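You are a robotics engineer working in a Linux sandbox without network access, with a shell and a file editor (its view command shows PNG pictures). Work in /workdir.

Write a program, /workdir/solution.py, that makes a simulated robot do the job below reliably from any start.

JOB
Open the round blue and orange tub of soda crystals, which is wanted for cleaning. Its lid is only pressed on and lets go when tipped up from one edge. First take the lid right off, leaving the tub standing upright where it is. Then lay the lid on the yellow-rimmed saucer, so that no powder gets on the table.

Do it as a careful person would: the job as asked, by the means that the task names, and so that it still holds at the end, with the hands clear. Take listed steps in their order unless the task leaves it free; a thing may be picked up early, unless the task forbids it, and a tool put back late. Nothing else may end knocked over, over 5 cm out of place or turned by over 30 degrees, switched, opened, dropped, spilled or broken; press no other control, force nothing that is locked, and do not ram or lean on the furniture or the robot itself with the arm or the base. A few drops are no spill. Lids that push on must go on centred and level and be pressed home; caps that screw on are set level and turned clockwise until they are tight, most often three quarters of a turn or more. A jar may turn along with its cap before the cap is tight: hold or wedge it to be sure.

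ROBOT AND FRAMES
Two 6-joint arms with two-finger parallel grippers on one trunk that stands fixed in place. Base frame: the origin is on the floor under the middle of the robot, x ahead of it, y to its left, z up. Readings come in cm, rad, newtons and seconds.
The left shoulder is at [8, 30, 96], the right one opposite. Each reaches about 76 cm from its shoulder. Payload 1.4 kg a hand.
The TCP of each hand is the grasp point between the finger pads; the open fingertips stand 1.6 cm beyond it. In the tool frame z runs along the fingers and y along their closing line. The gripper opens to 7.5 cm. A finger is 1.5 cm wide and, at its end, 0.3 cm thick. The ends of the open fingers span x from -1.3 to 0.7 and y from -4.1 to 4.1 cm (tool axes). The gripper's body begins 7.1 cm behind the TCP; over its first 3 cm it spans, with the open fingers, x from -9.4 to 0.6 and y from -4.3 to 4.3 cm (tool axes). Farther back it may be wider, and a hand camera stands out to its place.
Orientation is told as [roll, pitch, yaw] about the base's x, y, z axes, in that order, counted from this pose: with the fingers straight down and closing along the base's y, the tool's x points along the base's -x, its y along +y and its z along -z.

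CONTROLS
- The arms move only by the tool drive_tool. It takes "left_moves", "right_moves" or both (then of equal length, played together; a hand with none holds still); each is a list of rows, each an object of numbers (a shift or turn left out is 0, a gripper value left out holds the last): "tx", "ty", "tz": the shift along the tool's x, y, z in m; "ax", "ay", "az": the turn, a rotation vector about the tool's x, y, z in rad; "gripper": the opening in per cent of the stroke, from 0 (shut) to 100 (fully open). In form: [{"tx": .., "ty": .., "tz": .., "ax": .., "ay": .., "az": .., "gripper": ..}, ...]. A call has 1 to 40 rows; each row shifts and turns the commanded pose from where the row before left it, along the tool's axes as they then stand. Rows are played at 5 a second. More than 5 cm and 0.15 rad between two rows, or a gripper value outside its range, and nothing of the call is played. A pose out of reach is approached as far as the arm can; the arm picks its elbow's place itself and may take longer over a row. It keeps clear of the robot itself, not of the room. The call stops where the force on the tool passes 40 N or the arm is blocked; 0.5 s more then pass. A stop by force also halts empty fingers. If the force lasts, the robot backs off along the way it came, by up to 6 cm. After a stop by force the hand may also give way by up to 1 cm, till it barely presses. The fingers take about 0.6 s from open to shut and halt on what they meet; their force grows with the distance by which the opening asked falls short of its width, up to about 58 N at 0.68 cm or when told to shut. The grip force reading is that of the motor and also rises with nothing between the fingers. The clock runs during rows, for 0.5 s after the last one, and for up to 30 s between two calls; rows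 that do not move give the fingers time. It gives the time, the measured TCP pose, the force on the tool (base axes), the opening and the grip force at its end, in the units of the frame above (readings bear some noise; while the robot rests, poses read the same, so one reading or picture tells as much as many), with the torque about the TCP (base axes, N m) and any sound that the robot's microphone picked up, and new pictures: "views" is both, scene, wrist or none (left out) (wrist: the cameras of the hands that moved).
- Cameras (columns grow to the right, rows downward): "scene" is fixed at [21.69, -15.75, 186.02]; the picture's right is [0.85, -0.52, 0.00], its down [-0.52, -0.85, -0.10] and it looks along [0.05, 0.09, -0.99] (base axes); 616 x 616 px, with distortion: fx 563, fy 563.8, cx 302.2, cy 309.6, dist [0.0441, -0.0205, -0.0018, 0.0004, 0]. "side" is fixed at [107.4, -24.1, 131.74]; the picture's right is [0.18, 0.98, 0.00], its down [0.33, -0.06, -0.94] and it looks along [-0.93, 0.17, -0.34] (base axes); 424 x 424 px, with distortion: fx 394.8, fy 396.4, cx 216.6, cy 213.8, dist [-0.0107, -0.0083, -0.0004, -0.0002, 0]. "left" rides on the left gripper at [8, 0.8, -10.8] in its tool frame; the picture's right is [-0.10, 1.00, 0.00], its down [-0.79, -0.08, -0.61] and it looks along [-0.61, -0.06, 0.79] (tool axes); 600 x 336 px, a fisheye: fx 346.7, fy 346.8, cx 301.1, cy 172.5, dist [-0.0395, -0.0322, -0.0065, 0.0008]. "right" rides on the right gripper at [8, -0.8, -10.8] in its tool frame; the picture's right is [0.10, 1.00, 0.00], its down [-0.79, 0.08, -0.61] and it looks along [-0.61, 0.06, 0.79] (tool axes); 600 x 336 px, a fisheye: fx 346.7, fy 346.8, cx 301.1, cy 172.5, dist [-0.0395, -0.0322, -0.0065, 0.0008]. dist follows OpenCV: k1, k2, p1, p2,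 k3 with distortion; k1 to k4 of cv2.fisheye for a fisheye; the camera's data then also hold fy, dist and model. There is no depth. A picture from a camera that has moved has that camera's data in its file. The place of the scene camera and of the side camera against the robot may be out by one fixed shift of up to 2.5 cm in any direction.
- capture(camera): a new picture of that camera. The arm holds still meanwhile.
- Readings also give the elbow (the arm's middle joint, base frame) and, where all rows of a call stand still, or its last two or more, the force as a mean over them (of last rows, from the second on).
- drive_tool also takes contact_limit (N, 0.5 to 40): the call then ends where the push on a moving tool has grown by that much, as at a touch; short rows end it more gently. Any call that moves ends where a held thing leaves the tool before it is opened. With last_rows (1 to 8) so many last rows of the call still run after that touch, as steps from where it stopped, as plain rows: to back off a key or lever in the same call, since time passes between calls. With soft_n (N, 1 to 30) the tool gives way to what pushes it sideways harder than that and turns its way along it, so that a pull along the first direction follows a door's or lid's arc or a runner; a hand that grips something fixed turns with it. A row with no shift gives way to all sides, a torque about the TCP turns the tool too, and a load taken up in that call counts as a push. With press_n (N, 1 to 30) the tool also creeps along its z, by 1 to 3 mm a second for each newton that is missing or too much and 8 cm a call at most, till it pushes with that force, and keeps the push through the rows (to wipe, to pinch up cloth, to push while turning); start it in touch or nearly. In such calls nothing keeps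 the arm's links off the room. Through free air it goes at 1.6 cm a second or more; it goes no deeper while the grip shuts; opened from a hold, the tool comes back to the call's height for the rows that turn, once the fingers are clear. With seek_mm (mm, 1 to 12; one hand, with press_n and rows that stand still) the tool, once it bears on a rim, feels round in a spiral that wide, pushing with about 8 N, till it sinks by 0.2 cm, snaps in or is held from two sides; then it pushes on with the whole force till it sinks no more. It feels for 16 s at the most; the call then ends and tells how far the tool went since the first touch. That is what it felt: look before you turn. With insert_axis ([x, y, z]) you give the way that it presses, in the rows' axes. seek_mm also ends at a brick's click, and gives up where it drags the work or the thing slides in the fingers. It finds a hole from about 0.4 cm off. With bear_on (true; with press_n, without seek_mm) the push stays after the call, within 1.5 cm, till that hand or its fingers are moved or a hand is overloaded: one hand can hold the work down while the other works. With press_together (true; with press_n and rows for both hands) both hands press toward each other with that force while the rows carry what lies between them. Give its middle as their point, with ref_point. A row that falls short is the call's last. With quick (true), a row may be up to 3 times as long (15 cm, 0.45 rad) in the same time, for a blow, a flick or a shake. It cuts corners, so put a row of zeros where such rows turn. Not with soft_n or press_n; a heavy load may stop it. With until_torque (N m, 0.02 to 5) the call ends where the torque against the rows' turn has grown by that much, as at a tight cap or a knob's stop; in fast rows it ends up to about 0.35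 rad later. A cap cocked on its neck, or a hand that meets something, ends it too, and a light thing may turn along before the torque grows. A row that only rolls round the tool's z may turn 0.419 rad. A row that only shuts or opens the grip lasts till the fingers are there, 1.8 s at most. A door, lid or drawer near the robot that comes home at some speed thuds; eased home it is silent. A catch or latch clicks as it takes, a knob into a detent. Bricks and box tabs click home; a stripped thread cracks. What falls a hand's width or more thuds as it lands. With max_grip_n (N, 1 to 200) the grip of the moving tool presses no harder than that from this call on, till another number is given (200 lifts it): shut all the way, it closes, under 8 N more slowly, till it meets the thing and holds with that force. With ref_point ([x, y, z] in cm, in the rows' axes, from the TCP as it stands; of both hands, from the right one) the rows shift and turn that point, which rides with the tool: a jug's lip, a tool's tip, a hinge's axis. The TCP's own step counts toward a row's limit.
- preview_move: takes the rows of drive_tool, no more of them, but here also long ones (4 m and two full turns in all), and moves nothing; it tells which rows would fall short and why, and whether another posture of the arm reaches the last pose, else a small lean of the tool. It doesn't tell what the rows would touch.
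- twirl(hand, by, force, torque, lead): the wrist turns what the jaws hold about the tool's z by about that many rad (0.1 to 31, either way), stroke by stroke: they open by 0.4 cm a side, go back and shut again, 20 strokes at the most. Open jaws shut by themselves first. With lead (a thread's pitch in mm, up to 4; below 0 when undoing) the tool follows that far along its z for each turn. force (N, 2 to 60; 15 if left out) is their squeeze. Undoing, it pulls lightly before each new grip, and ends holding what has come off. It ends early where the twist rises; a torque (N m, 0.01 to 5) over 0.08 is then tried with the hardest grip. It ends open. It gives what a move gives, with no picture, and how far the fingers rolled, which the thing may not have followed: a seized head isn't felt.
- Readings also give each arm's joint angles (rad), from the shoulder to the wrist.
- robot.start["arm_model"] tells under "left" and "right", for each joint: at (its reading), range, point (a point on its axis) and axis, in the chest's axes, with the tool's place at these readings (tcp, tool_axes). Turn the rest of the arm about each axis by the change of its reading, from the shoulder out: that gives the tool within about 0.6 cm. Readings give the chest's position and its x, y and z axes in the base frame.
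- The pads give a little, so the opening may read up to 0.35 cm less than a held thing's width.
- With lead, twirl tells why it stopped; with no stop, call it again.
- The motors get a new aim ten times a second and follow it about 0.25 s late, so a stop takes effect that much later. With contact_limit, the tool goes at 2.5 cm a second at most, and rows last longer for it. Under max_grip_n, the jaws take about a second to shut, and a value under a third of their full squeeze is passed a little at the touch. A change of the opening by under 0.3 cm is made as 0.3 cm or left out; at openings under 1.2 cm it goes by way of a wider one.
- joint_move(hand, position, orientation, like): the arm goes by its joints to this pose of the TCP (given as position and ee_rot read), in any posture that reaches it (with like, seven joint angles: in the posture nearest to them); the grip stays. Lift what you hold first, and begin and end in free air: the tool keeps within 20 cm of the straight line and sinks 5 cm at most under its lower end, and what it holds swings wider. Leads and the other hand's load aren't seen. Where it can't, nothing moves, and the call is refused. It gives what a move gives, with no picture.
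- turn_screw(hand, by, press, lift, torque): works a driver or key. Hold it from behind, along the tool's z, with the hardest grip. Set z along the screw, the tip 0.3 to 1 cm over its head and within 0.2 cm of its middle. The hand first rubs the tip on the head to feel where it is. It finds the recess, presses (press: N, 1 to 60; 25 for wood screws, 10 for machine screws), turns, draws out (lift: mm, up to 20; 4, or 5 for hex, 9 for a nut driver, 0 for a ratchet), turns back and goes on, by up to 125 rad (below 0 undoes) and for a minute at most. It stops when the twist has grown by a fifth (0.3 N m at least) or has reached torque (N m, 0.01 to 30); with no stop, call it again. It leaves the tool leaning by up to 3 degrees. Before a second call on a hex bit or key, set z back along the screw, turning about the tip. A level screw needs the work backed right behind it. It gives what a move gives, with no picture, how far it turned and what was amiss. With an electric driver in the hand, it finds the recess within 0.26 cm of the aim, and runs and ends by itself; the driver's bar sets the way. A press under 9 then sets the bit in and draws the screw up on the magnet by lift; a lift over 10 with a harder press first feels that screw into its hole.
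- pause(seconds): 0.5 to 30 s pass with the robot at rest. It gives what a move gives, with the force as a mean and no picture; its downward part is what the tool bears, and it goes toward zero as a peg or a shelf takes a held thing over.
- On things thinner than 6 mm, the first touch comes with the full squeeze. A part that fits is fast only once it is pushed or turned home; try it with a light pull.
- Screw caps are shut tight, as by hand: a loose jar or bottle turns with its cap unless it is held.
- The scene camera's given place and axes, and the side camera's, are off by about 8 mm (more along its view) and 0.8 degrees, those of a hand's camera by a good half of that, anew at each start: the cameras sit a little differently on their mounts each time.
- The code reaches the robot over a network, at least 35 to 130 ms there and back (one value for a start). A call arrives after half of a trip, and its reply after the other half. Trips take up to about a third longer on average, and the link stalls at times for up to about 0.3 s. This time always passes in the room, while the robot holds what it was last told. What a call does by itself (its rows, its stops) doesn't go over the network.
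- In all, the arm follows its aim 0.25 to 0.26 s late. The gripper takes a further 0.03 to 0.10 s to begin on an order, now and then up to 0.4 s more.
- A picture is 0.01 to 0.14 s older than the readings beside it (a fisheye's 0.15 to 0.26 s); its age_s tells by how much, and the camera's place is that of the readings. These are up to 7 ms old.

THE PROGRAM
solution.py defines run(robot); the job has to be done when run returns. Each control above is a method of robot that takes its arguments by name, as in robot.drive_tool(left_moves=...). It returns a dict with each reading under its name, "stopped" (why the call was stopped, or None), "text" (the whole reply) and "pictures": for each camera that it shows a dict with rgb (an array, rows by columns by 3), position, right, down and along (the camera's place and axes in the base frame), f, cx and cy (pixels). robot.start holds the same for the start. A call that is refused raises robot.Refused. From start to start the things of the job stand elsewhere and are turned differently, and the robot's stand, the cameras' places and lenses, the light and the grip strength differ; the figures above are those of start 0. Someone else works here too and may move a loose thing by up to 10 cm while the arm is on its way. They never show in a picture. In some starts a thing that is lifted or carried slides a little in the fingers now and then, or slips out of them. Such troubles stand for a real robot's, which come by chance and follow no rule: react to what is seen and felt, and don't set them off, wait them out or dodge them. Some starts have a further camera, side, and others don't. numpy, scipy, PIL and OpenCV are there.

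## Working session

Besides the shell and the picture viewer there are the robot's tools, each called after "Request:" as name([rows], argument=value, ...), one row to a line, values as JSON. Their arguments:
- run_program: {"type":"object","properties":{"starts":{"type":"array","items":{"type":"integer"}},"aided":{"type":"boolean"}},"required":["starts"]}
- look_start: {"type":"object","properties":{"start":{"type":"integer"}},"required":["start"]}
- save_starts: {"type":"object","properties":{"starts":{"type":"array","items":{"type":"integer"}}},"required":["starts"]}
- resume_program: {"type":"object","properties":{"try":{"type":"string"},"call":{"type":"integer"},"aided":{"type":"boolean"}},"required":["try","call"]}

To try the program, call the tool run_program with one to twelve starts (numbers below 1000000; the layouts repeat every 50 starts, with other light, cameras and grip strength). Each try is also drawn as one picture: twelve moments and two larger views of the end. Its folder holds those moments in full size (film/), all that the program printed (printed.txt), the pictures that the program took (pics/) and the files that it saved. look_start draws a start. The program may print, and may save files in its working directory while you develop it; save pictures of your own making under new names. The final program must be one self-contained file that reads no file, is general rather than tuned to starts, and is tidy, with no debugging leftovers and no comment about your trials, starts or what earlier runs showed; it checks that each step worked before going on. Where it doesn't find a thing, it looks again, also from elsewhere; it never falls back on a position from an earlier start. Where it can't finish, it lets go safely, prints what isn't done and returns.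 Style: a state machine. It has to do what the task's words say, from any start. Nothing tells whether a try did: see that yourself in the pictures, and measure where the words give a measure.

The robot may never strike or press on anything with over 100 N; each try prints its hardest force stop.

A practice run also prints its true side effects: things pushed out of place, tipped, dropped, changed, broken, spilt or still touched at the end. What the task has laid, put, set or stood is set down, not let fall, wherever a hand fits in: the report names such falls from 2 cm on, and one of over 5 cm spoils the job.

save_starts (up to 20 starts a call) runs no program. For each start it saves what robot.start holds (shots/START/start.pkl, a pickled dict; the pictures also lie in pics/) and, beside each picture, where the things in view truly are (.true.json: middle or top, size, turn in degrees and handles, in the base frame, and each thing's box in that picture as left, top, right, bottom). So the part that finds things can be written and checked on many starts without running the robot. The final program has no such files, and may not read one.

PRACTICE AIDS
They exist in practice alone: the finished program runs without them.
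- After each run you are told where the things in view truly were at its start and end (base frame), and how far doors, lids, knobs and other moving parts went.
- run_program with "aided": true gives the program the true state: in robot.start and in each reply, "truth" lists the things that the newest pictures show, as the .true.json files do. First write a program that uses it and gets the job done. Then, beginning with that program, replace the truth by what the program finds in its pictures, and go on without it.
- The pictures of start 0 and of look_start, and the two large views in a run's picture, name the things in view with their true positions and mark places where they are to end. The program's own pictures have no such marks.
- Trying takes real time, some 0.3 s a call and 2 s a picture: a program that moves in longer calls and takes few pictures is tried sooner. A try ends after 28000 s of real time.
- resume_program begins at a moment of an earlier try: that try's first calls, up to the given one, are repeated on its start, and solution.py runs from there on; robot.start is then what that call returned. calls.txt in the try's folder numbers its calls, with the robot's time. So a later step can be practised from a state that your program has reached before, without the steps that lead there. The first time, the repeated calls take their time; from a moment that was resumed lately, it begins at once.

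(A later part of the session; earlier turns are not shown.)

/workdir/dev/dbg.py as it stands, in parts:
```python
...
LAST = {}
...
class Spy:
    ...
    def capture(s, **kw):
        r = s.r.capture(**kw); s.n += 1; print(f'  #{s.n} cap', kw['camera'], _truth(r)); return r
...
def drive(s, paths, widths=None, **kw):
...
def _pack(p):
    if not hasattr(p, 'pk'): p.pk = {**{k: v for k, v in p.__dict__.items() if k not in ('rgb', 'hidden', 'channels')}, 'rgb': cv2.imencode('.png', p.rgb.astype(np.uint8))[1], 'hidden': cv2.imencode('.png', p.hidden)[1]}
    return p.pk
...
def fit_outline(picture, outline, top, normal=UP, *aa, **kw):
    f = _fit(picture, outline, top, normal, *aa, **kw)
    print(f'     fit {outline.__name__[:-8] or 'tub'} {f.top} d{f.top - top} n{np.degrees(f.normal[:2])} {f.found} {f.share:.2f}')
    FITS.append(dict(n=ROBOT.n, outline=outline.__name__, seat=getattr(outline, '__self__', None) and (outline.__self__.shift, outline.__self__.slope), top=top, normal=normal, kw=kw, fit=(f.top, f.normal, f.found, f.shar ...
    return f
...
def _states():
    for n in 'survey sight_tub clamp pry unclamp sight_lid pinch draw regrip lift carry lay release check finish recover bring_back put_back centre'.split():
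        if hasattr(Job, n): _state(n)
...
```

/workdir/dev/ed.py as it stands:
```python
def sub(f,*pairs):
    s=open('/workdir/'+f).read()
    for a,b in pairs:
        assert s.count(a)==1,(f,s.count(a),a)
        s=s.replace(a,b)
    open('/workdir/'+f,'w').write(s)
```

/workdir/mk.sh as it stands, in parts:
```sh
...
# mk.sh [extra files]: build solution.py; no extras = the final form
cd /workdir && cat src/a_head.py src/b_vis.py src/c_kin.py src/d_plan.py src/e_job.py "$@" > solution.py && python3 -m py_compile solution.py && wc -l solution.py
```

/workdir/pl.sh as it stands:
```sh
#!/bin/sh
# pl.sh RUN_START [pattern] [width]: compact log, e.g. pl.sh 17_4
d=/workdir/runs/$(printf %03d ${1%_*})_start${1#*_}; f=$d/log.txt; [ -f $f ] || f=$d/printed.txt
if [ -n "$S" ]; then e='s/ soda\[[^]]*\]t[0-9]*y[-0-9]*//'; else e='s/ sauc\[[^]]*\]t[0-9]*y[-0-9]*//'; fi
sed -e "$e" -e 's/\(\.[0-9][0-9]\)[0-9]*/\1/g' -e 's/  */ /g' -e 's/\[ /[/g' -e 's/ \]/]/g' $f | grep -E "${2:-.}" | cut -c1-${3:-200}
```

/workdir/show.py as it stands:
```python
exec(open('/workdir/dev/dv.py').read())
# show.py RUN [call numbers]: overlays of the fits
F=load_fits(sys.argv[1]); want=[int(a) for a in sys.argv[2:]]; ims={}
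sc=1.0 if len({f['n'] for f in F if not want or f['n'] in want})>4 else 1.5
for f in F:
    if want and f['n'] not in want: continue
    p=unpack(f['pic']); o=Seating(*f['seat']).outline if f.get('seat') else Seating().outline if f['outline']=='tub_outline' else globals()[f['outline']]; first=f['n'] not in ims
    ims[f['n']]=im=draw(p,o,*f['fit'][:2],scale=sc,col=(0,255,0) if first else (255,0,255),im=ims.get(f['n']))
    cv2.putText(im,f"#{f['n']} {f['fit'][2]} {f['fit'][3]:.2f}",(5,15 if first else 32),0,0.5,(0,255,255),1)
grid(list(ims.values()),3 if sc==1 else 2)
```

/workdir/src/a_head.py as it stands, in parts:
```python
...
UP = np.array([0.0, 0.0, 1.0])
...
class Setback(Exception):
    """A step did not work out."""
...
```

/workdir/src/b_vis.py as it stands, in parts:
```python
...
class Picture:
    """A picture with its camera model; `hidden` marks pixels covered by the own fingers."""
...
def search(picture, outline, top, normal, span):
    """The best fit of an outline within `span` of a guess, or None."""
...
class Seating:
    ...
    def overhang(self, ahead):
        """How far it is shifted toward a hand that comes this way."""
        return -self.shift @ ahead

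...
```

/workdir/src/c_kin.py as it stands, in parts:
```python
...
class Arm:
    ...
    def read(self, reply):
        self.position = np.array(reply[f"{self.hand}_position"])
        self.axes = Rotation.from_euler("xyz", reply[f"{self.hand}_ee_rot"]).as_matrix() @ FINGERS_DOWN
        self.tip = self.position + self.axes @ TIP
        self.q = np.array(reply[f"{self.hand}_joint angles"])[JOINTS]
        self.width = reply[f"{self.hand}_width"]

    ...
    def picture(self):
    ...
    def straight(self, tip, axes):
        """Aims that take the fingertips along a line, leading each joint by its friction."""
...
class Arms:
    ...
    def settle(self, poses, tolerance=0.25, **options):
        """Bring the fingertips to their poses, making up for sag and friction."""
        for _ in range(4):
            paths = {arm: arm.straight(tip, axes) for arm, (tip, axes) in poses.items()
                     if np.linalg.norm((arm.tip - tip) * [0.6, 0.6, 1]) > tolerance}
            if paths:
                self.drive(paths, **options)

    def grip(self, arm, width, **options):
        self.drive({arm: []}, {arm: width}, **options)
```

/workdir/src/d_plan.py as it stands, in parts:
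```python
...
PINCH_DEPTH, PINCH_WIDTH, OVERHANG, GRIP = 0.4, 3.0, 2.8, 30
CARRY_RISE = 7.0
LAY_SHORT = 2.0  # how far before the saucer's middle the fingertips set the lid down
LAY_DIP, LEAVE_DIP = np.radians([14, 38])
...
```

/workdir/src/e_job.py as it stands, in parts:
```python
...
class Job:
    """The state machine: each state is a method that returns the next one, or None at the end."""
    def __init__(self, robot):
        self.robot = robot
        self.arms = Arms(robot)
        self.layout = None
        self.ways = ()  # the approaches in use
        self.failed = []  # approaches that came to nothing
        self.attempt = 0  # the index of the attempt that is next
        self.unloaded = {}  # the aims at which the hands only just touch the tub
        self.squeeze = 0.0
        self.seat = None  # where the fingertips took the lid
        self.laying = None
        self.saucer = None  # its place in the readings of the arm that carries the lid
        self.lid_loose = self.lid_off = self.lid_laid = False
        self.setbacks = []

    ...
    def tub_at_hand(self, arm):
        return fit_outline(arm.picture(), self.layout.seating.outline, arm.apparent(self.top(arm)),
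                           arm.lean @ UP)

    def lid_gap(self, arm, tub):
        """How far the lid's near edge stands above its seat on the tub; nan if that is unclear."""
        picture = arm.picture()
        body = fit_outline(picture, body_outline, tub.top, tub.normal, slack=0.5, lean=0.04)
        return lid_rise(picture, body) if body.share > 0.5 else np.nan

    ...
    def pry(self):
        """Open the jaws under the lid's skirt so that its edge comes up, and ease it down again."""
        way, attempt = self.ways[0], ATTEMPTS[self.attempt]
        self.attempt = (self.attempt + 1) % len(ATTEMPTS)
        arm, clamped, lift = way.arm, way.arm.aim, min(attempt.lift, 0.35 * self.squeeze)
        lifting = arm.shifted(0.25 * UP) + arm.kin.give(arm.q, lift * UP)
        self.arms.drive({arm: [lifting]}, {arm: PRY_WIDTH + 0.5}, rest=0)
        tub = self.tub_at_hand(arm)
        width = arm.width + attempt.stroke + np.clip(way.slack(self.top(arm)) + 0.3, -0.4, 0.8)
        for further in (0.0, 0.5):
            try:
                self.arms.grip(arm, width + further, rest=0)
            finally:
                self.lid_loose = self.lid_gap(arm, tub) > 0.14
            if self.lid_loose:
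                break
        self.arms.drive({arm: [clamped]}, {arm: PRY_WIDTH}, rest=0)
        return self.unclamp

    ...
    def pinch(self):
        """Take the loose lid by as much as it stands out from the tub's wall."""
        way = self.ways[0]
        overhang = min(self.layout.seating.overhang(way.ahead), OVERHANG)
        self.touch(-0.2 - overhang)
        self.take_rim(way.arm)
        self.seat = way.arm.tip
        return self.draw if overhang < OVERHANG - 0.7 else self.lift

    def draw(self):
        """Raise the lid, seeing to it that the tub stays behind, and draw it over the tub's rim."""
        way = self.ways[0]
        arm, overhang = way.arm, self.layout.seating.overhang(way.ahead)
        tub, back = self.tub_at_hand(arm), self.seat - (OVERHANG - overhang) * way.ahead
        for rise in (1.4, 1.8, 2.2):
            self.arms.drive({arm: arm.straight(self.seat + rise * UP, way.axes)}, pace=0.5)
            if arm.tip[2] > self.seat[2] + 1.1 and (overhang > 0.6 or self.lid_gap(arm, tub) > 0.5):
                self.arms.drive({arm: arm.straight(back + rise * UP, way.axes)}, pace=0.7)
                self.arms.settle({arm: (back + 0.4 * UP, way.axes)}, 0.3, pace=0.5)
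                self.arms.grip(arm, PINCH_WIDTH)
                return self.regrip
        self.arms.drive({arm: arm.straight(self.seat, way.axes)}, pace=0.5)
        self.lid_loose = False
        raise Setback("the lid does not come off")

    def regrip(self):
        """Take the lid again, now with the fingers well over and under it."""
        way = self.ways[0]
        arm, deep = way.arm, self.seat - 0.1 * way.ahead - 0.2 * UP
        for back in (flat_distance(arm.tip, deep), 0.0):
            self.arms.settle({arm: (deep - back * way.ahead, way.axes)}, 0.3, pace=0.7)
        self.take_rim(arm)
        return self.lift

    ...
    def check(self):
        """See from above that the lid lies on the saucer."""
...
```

```bash
cd /workdir && cp -r src src_v3
python3 - <<'E'
exec(open('/workdir/dev/ed.py').read())
sub('src/d_plan.py',("CARRY_RISE = 7.0\n","DRAW_RISE = 3.6  # enough for the far edge of a lid that sags in the pinch to clear the tub's rim\nCARRY_RISE = 7.0\n"))
s=open('src/e_job.py').read()
a=s.index('    def draw(self):'); b=s.index('    def regrip(self):')
s=s[:a]+'''    def free(self):
        """Raise the lid a little and see to it that the tub stays behind."""
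        way = self.ways[0]
        arm, askew = way.arm, self.layout.seating.overhang(way.ahead) > 0.6
        self.tub_seen = self.tub_at_hand(arm)
        for rise in (1.4, 1.8, 2.2):
            self.arms.drive({arm: arm.straight(self.seat + rise * UP, way.axes)}, pace=0.5)
            if arm.tip[2] > self.seat[2] + 1.1 and (askew or self.lid_gap(arm) > 0.5):
                return self.draw
        self.arms.drive({arm: arm.straight(self.seat, way.axes)}, pace=0.5)
        self.lid_loose = False
        raise Setback("the lid does not come off")

    def draw(self):
        """Draw the lid out over the tub's rim and rest it there."""
        way, seating = self.ways[0], self.layout.seating
        arm, back = way.arm, self.seat - (OVERHANG - seating.overhang(way.ahead)) * way.ahead
        for tip in (self.seat, back):
            self.arms.drive({arm: arm.straight(tip + DRAW_RISE * UP, way.axes)}, pace=0.7)
        self.arms.settle({arm: (back + 0.4 * UP, way.axes)}, 0.3, pace=0.5)
        self.arms.grip(arm, PINCH_WIDTH)
        before = self.tub_seen.top - seating.shift
        body = search(arm.picture(), body_outline, before, self.tub_seen.normal, 3.5)
        if body and (before - body.top) @ way.ahead > OVERHANG / 2:
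            self.arms.drive({arm: arm.straight(self.seat, way.axes)}, pace=0.5)
            raise Setback("the tub has come along with the lid")
        return self.regrip

'''+s[b:]
open('src/e_job.py','w').write(s)
sub('src/e_job.py',
("return self.draw if overhang","return self.free if overhang"),
("""    def lid_gap(self, arm, tub):""","""    def lid_gap(self, arm):"""),
("""        picture = arm.picture()
        body = fit_outline(picture, body_outline, tub.top,""","""        picture, tub = arm.picture(), self.tub_seen
        body = fit_outline(picture, body_outline, tub.top,"""),
("        tub = self.tub_at_hand(arm)\n        width","        self.tub_seen = self.tub_at_hand(arm)\n        width"),
("self.lid_gap(arm, tub) > 0.14","self.lid_gap(arm) > 0.14"),
("        self.seat = None  #","        self.tub_seen = None  # the tub as the working hand's camera last saw it\n        self.seat = None  #"))
sub('dev/dbg.py',("pinch draw regrip","pinch free draw regrip"),("carry lay release","carry line_up lay release"))
E
cat > dev/f_cap.py <<'E'

# extra fixed-camera pictures round the laying
CAPS = []
def _caps(s, tag):
    arm = s.laying and next((w.arm for w in s.ways), None)
    for cam in ('scene', 'side'):
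        if cam in s.robot.start['pictures']:
            p = Picture(s.robot.capture(camera=cam)['pictures'][cam])
            CAPS.append(dict(tag=tag, cam=cam, pic=_pack(p), truth=dict(LAST), layout=(s.layout.tub, s.layout.saucer), az=s.laying.azimuth, rise=arm and arm.tip[2] - s.saucer[2]))
    pickle.dump(CAPS, open('caps.pkl', 'wb'))
_lay, _release, _finish = Job.lay, Job.release, Job.finish
def lay(s): _caps(s, 'level'); return _lay(s)
def release(s): _caps(s, 'low'); return _release(s)
def finish(s):
    _finish(s)
    if s.laying: _caps(s, 'end')
Job.lay, Job.release, Job.finish = lay, release, finish
E
./mk.sh dev/dbg.py dev/f_cap.py
```

```text
1376 solution.py
```

Request:
run_program(starts=[66,8,11,9,69,85,75,2,3,21,6,27], aided=true)

```text
start 66: the program ran to its end; ended at 115 s after 82 calls; force stops 0; side effects: none; picture: runs/040_start66/film.png
truly, at the start (base frame, cm): soda crystals tub middle [51.2, -13.6, 94.0], turned 134.0 degrees; lid middle [51.2, -13.6, 99.2], turned 134.0 degrees; saucer middle [53.3, 18.4, 89.5], turned -50.0 degrees; round stool seat middle [19.0, -56.0, 64.3], turned to -0.0 degrees (shut -1350.0, open 4050.0); ramekin middle [67.3, -42.0, 90.9], turned -90.0 degrees
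truly, at the end (base frame, cm): soda crystals tub middle [52.1, -13.9, 94.0], turned 133.0 degrees; lid middle [52.2, 17.3, 90.8], turned 165.0 degrees; saucer middle [53.3, 18.4, 89.5], turned -51.0 degrees; ramekin middle [67.3, -42.0, 90.9], turned -90.0 degrees
truly, parts that move: round stool seat turns from -1350 (shut) to 4050 (open) degrees: -0 at the start, -0 to -0 on the way, -0 at the end
! Q15+ lid off 1.6 z90.8 t8 n82

start 8: the program ran to its end; ended at 145 s after 111 calls; force stops 0; side effects: none; picture: runs/040_start8/film.png
truly, at the start (base frame, cm): soda crystals tub middle [52.5, -17.9, 94.0], turned -50.0 degrees; lid middle [52.5, -17.9, 99.2], turned -50.0 degrees; saucer middle [38.8, 21.9, 89.5], turned -80.0 degrees; monitor power button middle [40.8, -76.6, 103.6], slid to -0.0 (shut 0.0, open 0.2); round stool seat middle [9.0, -51.0, 64.3], turned to -0.0 degrees (shut -1350.0, open 4050.0)
truly, at the end (base frame, cm): soda crystals tub middle [53.6, -18.5, 94.0], turned -51.0 degrees; lid middle [39.0, 21.2, 90.7], turned 28.0 degrees; saucer middle [39.3, 22.5, 89.5], turned -82.0 degrees; ramekin middle [65.0, -32.8, 90.9], turned -90.0 degrees
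truly, parts that move: monitor power button slides from 0 (shut) to 2 (open) mm: -0 at the start, -0 to -0 on the way, -0 at the end; round stool seat turns from -1350 (shut) to 4050 (open) degrees: -0 at the start, -0 to -0 on the way, -0 at the end
! Q15- Q18+ lid off 1.3 z90.7 t6 n111

start 11: the program ran to its end; ended at 172 s after 120 calls; force stops 0; side effects: none; picture: runs/040_start11/film.png
truly, at the start (base frame, cm): soda crystals tub middle [64.7, -3.2, 94.0], turned 8.0 degrees; lid middle [64.7, -3.2, 99.2], turned 8.0 degrees; saucer middle [60.7, 25.0, 89.5], turned -3.0 degrees; monitor power button middle [40.8, -76.6, 103.6], slid to -0.0 (shut 0.0, open 0.2); round stool seat middle [9.0, -51.0, 64.3], turned to -0.0 degrees (shut -1350.0, open 4050.0)
truly, at the end (base frame, cm): soda crystals tub middle [65.3, -2.6, 94.0], turned 10.0 degrees; lid middle [62.2, 25.2, 90.7], turned 62.0 degrees; saucer middle [61.2, 25.0, 89.5], turned -2.0 degrees; monitor power button middle [40.8, -76.6, 103.6], slid to -0.0 (shut 0.0, open 0.2)
truly, parts that move: monitor power button slides from 0 (shut) to 2 (open) mm: -0 at the start, -0 to -0 on the way, -0 at the end; round stool seat turns from -1350 (shut) to 4050 (open) degrees: -0 at the start, -0 to -0 on the way, -0 at the end
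! sight_tub: the tub and its lid are not where they were
! Q12- Q16+ lid off 1.0 z90.7 t6 n120

start 9: the program ran to its end; ended at 127 s after 85 calls; force stops 0; side effects: none; picture: runs/040_start9/film.png
truly, at the start (base frame, cm): soda crystals tub middle [53.3, -12.0, 94.0], turned 154.0 degrees; lid middle [53.3, -12.0, 99.2], turned 154.0 degrees; saucer middle [41.7, 7.6, 89.5], turned -49.0 degrees; monitor power button middle [40.8, -81.6, 103.6], slid to -0.0 (shut 0.0, open 0.2); ramekin middle [65.0, -45.7, 90.9], turned -90.0 degrees; round stool seat middle [9.0, -56.0, 64.3], turned to -0.0 degrees (shut -1350.0, open 4050.0)
truly, at the end (base frame, cm): soda crystals tub middle [54.0, -11.6, 94.0], turned 154.0 degrees; lid middle [40.9, 6.8, 90.8], turned -175.0 degrees; saucer middle [41.6, 8.0, 89.5], turned -47.0 degrees; ramekin middle [65.0, -45.7, 90.9], turned -90.0 degrees
truly, parts that move: monitor power button slides from 0 (shut) to 2 (open) mm: -0 at the start, -0 to -0 on the way, -0 at the end; round stool seat turns from -1350 (shut) to 4050 (open) degrees: -0 at the start, -0 to -0 on the way, -0 at the end
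! Q15+ lid off 1.4 z90.8 t6 n85

start 69: the program ran to its end; ended at 119 s after 82 calls; force stops 0; side effects: none; picture: runs/040_start69/film.png
truly, at the start (base frame, cm): soda crystals tub middle [60.0, -8.4, 94.0], turned 76.0 degrees; lid middle [60.0, -8.4, 99.2], turned 76.0 degrees; saucer middle [63.5, 20.3, 89.5], turned -73.0 degrees; monitor power button middle [40.8, -81.6, 103.6], slid to -0.0 (shut 0.0, open 0.2); round stool seat middle [9.0, -56.0, 64.3], turned to -0.0 degrees (shut -1350.0, open 4050.0)
truly, at the end (base frame, cm): soda crystals tub middle [60.5, -8.8, 94.0], turned 73.0 degrees; lid middle [61.9, 20.9, 90.8], turned 105.0 degrees; saucer middle [63.4, 20.3, 89.5], turned -75.0 degrees; monitor power button middle [40.8, -81.6, 103.6], slid to -0.0 (shut 0.0, open 0.2); ramekin middle [65.0, -31.2, 90.9], turned -90.0 degrees
truly, parts that move: monitor power button slides from 0 (shut) to 2 (open) mm: -0 at the start, -0 to -0 on the way, -0 at the end; round stool seat turns from -1350 (shut) to 4050 (open) degrees: -0 at the start, -0 to -0 on the way, -0 at the end
! Q15+ lid off 1.6 z90.8 t9 n82

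start 85: the program ran to its end; ended at 113 s after 82 calls; force stops 0; side effects: none; picture: runs/040_start85/film.png
truly, at the start (base frame, cm): soda crystals tub middle [39.4, -16.4, 94.0], turned 106.0 degrees; lid middle [39.4, -16.4, 99.2], turned 106.0 degrees; saucer middle [41.8, 15.5, 89.5], turned -106.0 degrees; ramekin middle [52.5, -47.0, 90.9], turned -90.0 degrees; round stool seat middle [9.0, -61.0, 64.3], turned to -0.0 degrees (shut -1350.0, open 4050.0)
truly, at the end (base frame, cm): soda crystals tub middle [39.7, -17.1, 94.0], turned 103.0 degrees; lid middle [41.0, 15.9, 90.7], turned 131.0 degrees; saucer middle [42.1, 15.1, 89.5], turned -112.0 degrees; ramekin middle [52.5, -47.0, 90.9], turned -90.0 degrees
truly, parts that move: round stool seat turns from -1350 (shut) to 4050 (open) degrees: -0 at the start, -0 to -0 on the way, -0 at the end
! Q15+ lid off 1.4 z90.7 t6 n82

start 75: the program ran to its end; ended at 120 s after 84 calls; force stops 0; side effects: none; picture: runs/040_start75/film.png
truly, at the start (base frame, cm): soda crystals tub middle [59.9, -7.1, 94.0], turned -91.0 degrees; lid middle [59.9, -7.1, 99.2], turned -91.0 degrees; saucer middle [62.6, 14.6, 89.5], turned -48.0 degrees; ramekin middle [65.0, -35.0, 90.9], turned -90.0 degrees; round stool seat middle [9.0, -61.0, 64.3], turned to -0.0 degrees (shut -1350.0, open 4050.0)
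truly, at the end (base frame, cm): soda crystals tub middle [60.2, -7.0, 94.0], turned -92.0 degrees; lid middle [61.3, 15.6, 90.8], turned -74.0 degrees; saucer middle [62.5, 14.7, 89.5], turned -49.0 degrees; ramekin middle [65.0, -35.0, 90.9], turned -90.0 degrees
truly, parts that move: round stool seat turns from -1350 (shut) to 4050 (open) degrees: -0 at the start, -0 to -0 on the way, -0 at the end; monitor power button slides from 0 (shut) to 2 (open) mm: -0 at the start, -0 to -0 on the way, -0 at the end
! Q15+ lid off 1.5 z90.8 t8 n84

start 2: the program ran to its end; ended at 303 s after 208 calls; force stops 0; side effects: none; picture: runs/040_start2/film.png
truly, at the start (base frame, cm): soda crystals tub middle [67.5, -23.2, 94.0], turned -27.0 degrees; lid middle [67.5, -23.2, 99.2], turned -27.0 degrees; saucer middle [58.6, -0.1, 89.5], turned 140.0 degrees; round stool seat middle [14.0, -61.0, 64.3], turned to -0.0 degrees (shut -1350.0, open 4050.0)
truly, at the end (base frame, cm): soda crystals tub middle [69.3, -23.4, 94.0], turned -30.0 degrees; lid middle [58.1, -0.5, 90.7], turned 18.0 degrees; saucer middle [59.1, 0.1, 89.5], turned 140.0 degrees
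truly, parts that move: round stool seat turns from -1350 (shut) to 4050 (open) degrees: -0 at the start, -0 to -0 on the way, -0 at the end
! pry: stopped in row 1 (left hand): the arm was blocked (hand on s
! pry: stopped in row 2 (left hand): the arm was blocked (hand on s
! pry: stopped in row 2 (left hand): the arm was blocked (hand on s
! pry: stopped in row 1 (left hand): the arm was blocked (hand on s
! pry: stopped in row 1 (left hand): the arm was blocked (hand on s
! lid off 1.2 z90.7 t5 n208

start 3: the program ran to its end; ended at 155 s after 75 calls; force stops 0; side effects: none; picture: runs/040_start3/film.png
truly, at the start (base frame, cm): soda crystals tub middle [68.9, -20.8, 94.0], turned -126.0 degrees; lid middle [68.9, -20.8, 99.2], turned -126.0 degrees; saucer middle [64.4, -1.7, 89.5], turned -156.0 degrees; round stool seat middle [14.0, -61.0, 64.3], turned to -0.0 degrees (shut -1350.0, open 4050.0)
truly, at the end (base frame, cm): soda crystals tub middle [68.9, -20.8, 94.0], turned -126.0 degrees; lid middle [68.9, -20.8, 99.2], turned -126.0 degrees; saucer middle [64.4, -1.7, 89.5], turned -156.0 degrees
truly, parts that move: round stool seat turns from -1350 (shut) to 4050 (open) degrees: -0 at the start, -0 to -0 on the way, -0 at the end
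! sight_tub: the tub and its lid are not where they were
! sight_tub: the tub and its lid are not where they were
! sight_tub: the tub and its lid are not where they were
! sight_tub: the tub and its lid are not where they were
! sight_tub: the tub and its lid are not where they were
! sight_tub: the tub and its lid are not where they were
! sight_tub: the tub and its lid are not where they were
! sight_tub: the tub and its lid are not where they were
Not done: take the lid off the tub and lay it on the saucer (the tub and its lid are not where they were).
! lid off 19.6 z99.2 t0 n75

start 21: the program ran to its end; ended at 122 s after 83 calls; force stops 0; side effects: none; picture: runs/040_start21/film.png
truly, at the start (base frame, cm): soda crystals tub middle [72.1, -10.9, 94.0], turned -17.0 degrees; lid middle [72.1, -10.9, 99.2], turned -17.0 degrees; saucer middle [54.4, -0.5, 89.5], turned -26.0 degrees; ramekin middle [80.0, -40.4, 90.9], turned -90.0 degrees; round stool seat middle [24.0, -61.0, 64.3], turned to -0.0 degrees (shut -1350.0, open 4050.0)
truly, at the end (base frame, cm): soda crystals tub middle [72.6, -11.3, 94.0], turned -20.0 degrees; lid middle [53.4, 0.8, 90.7], turned -45.0 degrees; saucer middle [54.1, -0.3, 89.5], turned -27.0 degrees
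truly, parts that move: round stool seat turns from -1350 (shut) to 4050 (open) degrees: -0 at the start, -0 to -0 on the way, -0 at the end
! Q10+ lid off 1.3 z90.7 t6 n83

start 6: the program ran to its end; ended at 117 s after 81 calls; force stops 0; side effects: none; picture: runs/040_start6/film.png
truly, at the start (base frame, cm): soda crystals tub middle [67.5, 12.7, 94.0], turned 80.0 degrees; lid middle [67.5, 12.7, 99.2], turned 80.0 degrees; saucer middle [67.7, -16.4, 89.5], turned 178.0 degrees; patterned cushion middle [45.0, 51.8, 81.5]; backed stool seat middle [51.6, 45.3, 68.7], turned to -0.0 degrees (shut -1350.0, open 4050.0)
truly, at the end (base frame, cm): soda crystals tub middle [67.6, 12.8, 94.0], turned 82.0 degrees; lid middle [66.8, -17.2, 90.8], turned 92.0 degrees; saucer middle [68.1, -16.5, 89.5], turned 178.0 degrees; patterned cushion middle [45.0, 51.8, 81.5]
truly, parts that move: backed stool seat turns from -1350 (shut) to 4050 (open) degrees: -0 at the start, -0 to -0 on the way, -0 at the end
! Q12+ lid off 1.5 z90.8 t7 n81

start 27: the program ran to its end; ended at 113 s after 82 calls; force stops 0; side effects: none; picture: runs/040_start27/film.png
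truly, at the start (base frame, cm): soda crystals tub middle [54.1, -11.2, 94.0], turned -32.0 degrees; lid middle [54.1, -11.2, 99.2], turned -32.0 degrees; saucer middle [68.3, 6.6, 89.5], turned 87.0 degrees; monitor power button middle [40.8, -81.6, 103.6], slid to -0.0 (shut 0.0, open 0.2); round stool seat middle [9.0, -56.0, 64.3], turned to -0.0 degrees (shut -1350.0, open 4050.0)
truly, at the end (base frame, cm): soda crystals tub middle [54.6, -11.8, 94.0], turned -36.0 degrees; lid middle [66.9, 7.1, 90.8], turned 2.0 degrees; saucer middle [68.2, 6.6, 89.5], turned 87.0 degrees; ramekin middle [69.5, -42.0, 90.9], turned -90.0 degrees
truly, parts that move: monitor power button slides from 0 (shut) to 2 (open) mm: -0 at the start, -0 to -0 on the way, -0 at the end; round stool seat turns from -1350 (shut) to 4050 (open) degrees: -0 at the start, -0 to -0 on the way, -0 at the end
! Q15+ lid off 1.4 z90.8 t6 n82
```

```bash
cd /workdir; ./pl.sh 40_3 . 190 | sed -e 's/ soda.*//' | head -42; echo ......; ./pl.sh 40_11 . 190 | sed -e 's/ soda.*//' | head -24
```

```text
soda[68.9,-20.8,94.0]t0y-126 lid[68.9,-20.8,99.2]t0y-126
survey
 #1 t3 | l [33.89 29.81 106.94] e[0.09 -0.11 -0.07] w7.49 F[2 0 2] m0.19 | r [33.36 -29.97 106.8] e[-0.43 -0.04 -0.21] w7.49 F[-3 0 -2] m0.18
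 #4 cap scene
 discs [(array([70.2, -23.2]), 6.12, 1.43, 55), (array([61.5, -3.2]), 6.75, 1.35, 5)]
sight_tub
 PLAN [68.62 -22.69 98.3] [63.84 -2.93 89.1] left in -88 hd -58 dip 3 s0.96 off[0. 0. 0.] | right in 54 hd 54 dip 36 s0.00 off[0. 0. 0.] [np.float64(7.4), np.float64(1.9)]
 #5 t12 | l [64.62 -12.4 108.04] e[-0.05 0.33 0.25] w7.49 F[-8 6 -3] m0.70 | r [59.14 -31.84 103.3] e[-0.34 0.1 0.02] w7.49 F[-7 3 -2] m0.49
 #6 cap left
 fit tub [69.27 -21.36 98.8] d[0.01 -0.3 -0.03] n[1.84 -0.1] 263 0.93
 locate [69.56 -21.37 98.96]
 #7 cap right
 fit tub [69.48 -20.42 99.02] d[1.31 2.01 -0.68] n[2.31 -2.46] 202 0.58
 fit tub [72.42 -17.55 97.48] d[0.9 1.71 -0.76] n[4.92 2.35] 92 0.53
 fit tub [69.49 -20.39 99.01] d[2.53 4.02 -1.48] n[2.32 -2.47] 200 0.58
 fit tub [69.48 -20.41 99.01] d[-0.28 0.29 -0.19] n[2.3 -2.46] 202 0.58
 locate None
! sight_tub: the tub and its lid are not where they were
recover
 #8 t18 | l [64.63 -12.42 108.21] e[-0.04 0.31 0.42] w1.32 F[-4 2 0] m0.69
 #9 t20 | r [59.17 -31.89 103.31] e[-0.31 0.05 0.02] w7.49 F[-6 3 -2] m0.49
survey
 #10 t24 | l [33.75 29.79 107.03] e[-0.06 -0.12 0.01] w1.32 F[2 0 0] m0.20 | r [34.2 -29.9 107.11] e[0.39 0.02 0.09] w7.49 F[3 0 2] m0.19
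 #13 cap scene
 discs [(array([70.2, -23.2]), 6.12, 1.43, 57), (array([61.5, -3.2]), 6.75, 1.36, 5)]
sight_tub
 PLAN [68.62 -22.69 98.3] [63.84 -2.93 89.1] left in -88 hd -58 dip 3 s0.96 off[0. 0. 0.67] | right in 54 hd 54 dip 36 s0.00 off[0. 0. 0.] [np.float64(6.8), np.float64(1.9)]
 #14 t33 | l [64.38 -12.17 108.68] e[-0.29 0.56 0.23] w7.49 F[-7 5 -1] m0.67 | r [59.24 -31.71 103.61] e[-0.24 0.23 0.31] w7.49 F[-4 2 -1] m0.49
 #15 cap left
 fit tub [69.21 -21.39 98.7] d[0.11 -0.5 -0.3] n[1.94 -0.21] 250 0.94
 locate [69.55 -21.43 98.9]
 #16 cap right
 fit tub [69.44 -20.44 99.01] d[1.26 1.98 -0.69] n[2.34 -2.35] 193 0.56
 fit tub [69.51 -20.39 99.] d[-2.01 -1.12 0.79] n[2.25 -2.5] 188 0.55
 fit tub [70.04 -20.02 99.05] d[3.06 4.39 -1.46] n[6.01 -0.12] 78 0.46
 fit tub [69.44 -20.44 99.01] d[0.06 -0.02 0.11] n[2.34 -2.36] 193 0.56
 locate None
! sight_tub: the tub and its lid are not where they were
recover
 #17 t37 | l [64.41 -12.23 109.] e[-0.25 0.5 0.54] w1.30 F[-4 3 0] m0.66
 #18 t38 | r [59.25 -31.73 103.61] e[-0.23 0.21 0.31] w7.49 F[-4 1 -1] m0.49
survey
......
soda[64.7,-3.2,94.0]t0y8 lid[64.7,-3.2,99.2]t0y8
survey
 #1 t4 | l [33.42 30.27 106.75] e[-0.36 0.13 -0.27] w7.50 F[-3 -1 -4] m0.18 | r [28.14 -46.23 106.93] e[-0.28 0.17 -0.11] w7.50 F[-2 1 -3] m0.18
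 #4 cap scene
 discs [(array([68. , -2.5]), 6.12, 1.42, 31), (array([59.5, 23.8]), 6.75, 1.38, 10)]
sight_tub
 PLAN [66.27 -2.74 98.51] [61.81 25.71 89.31] left in -102 hd -72 dip -2 s0.98 off[0. 0. 0.] | right in 58 hd 58 dip 36 s0.00 off[0. 0. 0.] [np.float64(1.5), np.float64(0.1)]
 #5 t14 | l [65.01 8.17 108.5] e[-0.02 0.32 0.48] w7.50 F[-3 1 2] m0.22 | r [59.23 -13.96 103.63] e[-0.06 -0.23 0.12] w7.50 F[-12 0 -5] m0.46
 #6 cap left
 fit tub [65.75 -3.56 97.81] d[0.02 -0.21 -0.15] n[2.69 -0.88] 341 0.96
 locate [66.25 -3.72 98.04]
 #7 cap right
 fit tub [64.84 -2.21 99.82] d[0.31 0.99 -0.27] n[-0.4 -1.03] 217 0.64
 fit tub [64.84 -2.2 99.82] d[-0.59 -1.22 0.1] n[-0.4 -1.04] 217 0.64
 fit tub [63.24 -7.35 100.96] d[-0.54 -0.48 0.13] n[0.13 3.06] 78 0.51
 fit tub [67.54 5.3 96.76] d[0.45 0.6 -0.97] n[6.51 7.44] 107 0.61
 locate None
! sight_tub: the tub and its lid are not where they were
recover
 #8 t20 | l [65.03 8.16 108.38] e[0. 0.31 0.37] w1.32 F[-3 1 0] m0.22
 #9 t21 | r [59.24 -13.94 103.68] e[-0.05 -0.21 0.17] w7.50 F[-6 -1 -2] m0.46
survey
 #10 t26 | l [33.86 29.93 106.78] e[0.07 -0.2 -0.25] w1.32 F[1 -1 -1] m0.19 | r [28.76 -46.47 107.11] e[0.32 -0.06 0.06] w7.50 F[2 0 0] m0.19
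 #13 cap scene
```

```bash
cd /workdir && ./pl.sh 40_2 'PLAN|SQUEEZE|STOP|^[a-z!]|lid_gap' 260 | sed -e 's/np.float64//g' -e 's/array//g' | head -70
```

```text
soda[67.5,-23.2,94.0]t0y-27 lid[67.5,-23.2,99.2]t0y-27
survey
sight_tub
 PLAN [68.51 -23.52 100.11] [59.94 0.27 90.91] left in -88 hd -58 dip 3 s0.96 off[0. 0. 0.] | right in 54 hd 54 dip 28 s0.00 off[0. 0. 0.] [(8.5), (2.4)]
 PLAN [68.51 -23.52 100.11] [59.94 0.27 90.91] left in -88 hd -68 dip -3 s0.98 off[-2.06 -0.74 2.19] | right in 54 hd 54 dip 36 s0.00 off[-0.55 0.63 -0.53] [(4.4), (1.5)]
clamp
 SQUEEZE 10.0 [(([1., -10., -1.]), 0.73), (([-1., 10., -3.]), 0.59)]
pry
 #25 STOP stopped in row 1 (left hand): the arm was blocked (hand on something outside); the commanded pose is now the measured one []
 lid_gap 0.03
! pry: stopped in row 1 (left hand): the arm was blocked (hand on s
recover
survey
sight_tub
 PLAN [68.75 -23.76 100.11] [59.94 0.27 90.91] left in -88 hd -52 dip 4 s0.96 off[0. 0. 2.37] | right in 54 hd 54 dip 28 s0.00 off[0. 0. -0.3] [(11.4), (2.5)]
 PLAN [68.75 -23.76 100.11] [59.94 0.27 90.91] left in -88 hd -68 dip -3 s0.98 off[-2.04 -0.39 2.15] | right in 54 hd 54 dip 36 s0.00 off[-0.41 0.81 -0.5] [(4.7), (2.0)]
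clamp
 SQUEEZE 10.5 [(([0., -10., -0.]), 0.84), (([1., 11., -4.]), 0.62)]
pry
 #53 STOP stopped in row 2 (left hand): the arm was blocked (hand on something outside); the commanded pose is now the measured one []
! pry: stopped in row 2 (left hand): the arm was blocked (hand on s
recover
survey
sight_tub
 PLAN [68.98 -23.76 100.11] [59.94 0.27 90.91] left in -88 hd -52 dip 4 s0.96 off[0. 0. 2.43] | right in 54 hd 54 dip 28 s0.00 off[0. 0. -0.3] [(13.9), (2.5)]
 PLAN [68.98 -23.76 100.11] [59.94 0.27 90.91] left in -88 hd -68 dip -3 s0.98 off[-2.03 -0.46 2.12] | right in 54 hd 54 dip 28 s0.00 off[-0.41 0.74 -0.54] [(5.2), (2.5)]
clamp
 SQUEEZE 11.55 [(([-1., -9., -1.]), 0.84), (([1., 12., -2.]), 0.66)]
pry
 #84 STOP stopped in row 2 (left hand): the arm was blocked (hand on something outside); the commanded pose is now the measured one []
! pry: stopped in row 2 (left hand): the arm was blocked (hand on s
recover
survey
sight_tub
 PLAN [69.46 -23.76 100.11] [59.94 0.27 90.91] left in -88 hd -52 dip 4 s0.96 off[0. 0. 2.4] | right in 54 hd 54 dip 28 s0.00 off[0. 0. -0.25] [(17.7), (2.8)]
 PLAN [69.46 -23.76 100.11] [59.94 0.27 90.91] left in -88 hd -58 dip -6 s0.99 off[-2.21 -0.44 2.19] | right in 54 hd 54 dip 28 s0.00 off[-0.56 0.86 -0.53] [(7.6), (2.5)]
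clamp
 SQUEEZE 7.5 [(([-1., -6., 1.]), 0.71), (([0., 8., -2.]), 0.47)]
pry
 #119 STOP stopped in row 1 (left hand): the arm was blocked (hand on something outside); the commanded pose is now the measured one []
 lid_gap -0.4
! pry: stopped in row 1 (left hand): the arm was blocked (hand on s
recover
survey
sight_tub
 PLAN [69.69 -23.76 100.11] [59.94 0.27 90.91] left in -88 hd -52 dip 4 s0.96 off[0. 0. 2.44] | right in 54 hd 54 dip 28 s0.00 off[0. 0. -0.25] [(19.4), (2.9)]
 PLAN [69.69 -23.76 100.11] [59.94 0.27 90.91] left in -88 hd -58 dip -6 s0.99 off[-2.12 -0.51 2.26] | right in 54 hd 54 dip 28 s0.00 off[-0.47 0.79 -0.51] [(8.4), (2.6)]
clamp
 SQUEEZE 7.87 [(([-5., -3., -1.]), 0.83), (([0., 8., -2.]), 0.48)]
pry
 #153 STOP stopped in row 1 (left hand): the arm was blocked (hand on something outside); the commanded pose is now the measured one []
 lid_gap 0.15
! pry: stopped in row 1 (left hand): the arm was blocked (hand on s
recover
survey
sight_lid
 PLAN [69.93 -23.76 100.11] [59.94 0.27 90.91] right in -30 hd -30 dip 2 s1.00 off[0. 0. -0.25]
 PLAN [69.93 -23.76 100.11] [59.94 0.27 90.91] right in -30 hd -30 dip 2 s1.00 off[-0.75 0.14 -0.44]
pinch
free
 lid_gap 1.83
draw
regrip
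lift
carry
lay
release
check
finish
! lid off 1.2 z90.7 t5 n208
```

```bash
cd /workdir && python3 show.py 40_3 6 7 && cp v/a.png v/b.png && python3 show.py 40_11 6 7 && python3 -c "
import cv2,numpy as np
cv2.imwrite('v/a.png',np.vstack([cv2.imread('v/b.png'),cv2.imread('v/a.png')]))"
```

```text
(no output)
```

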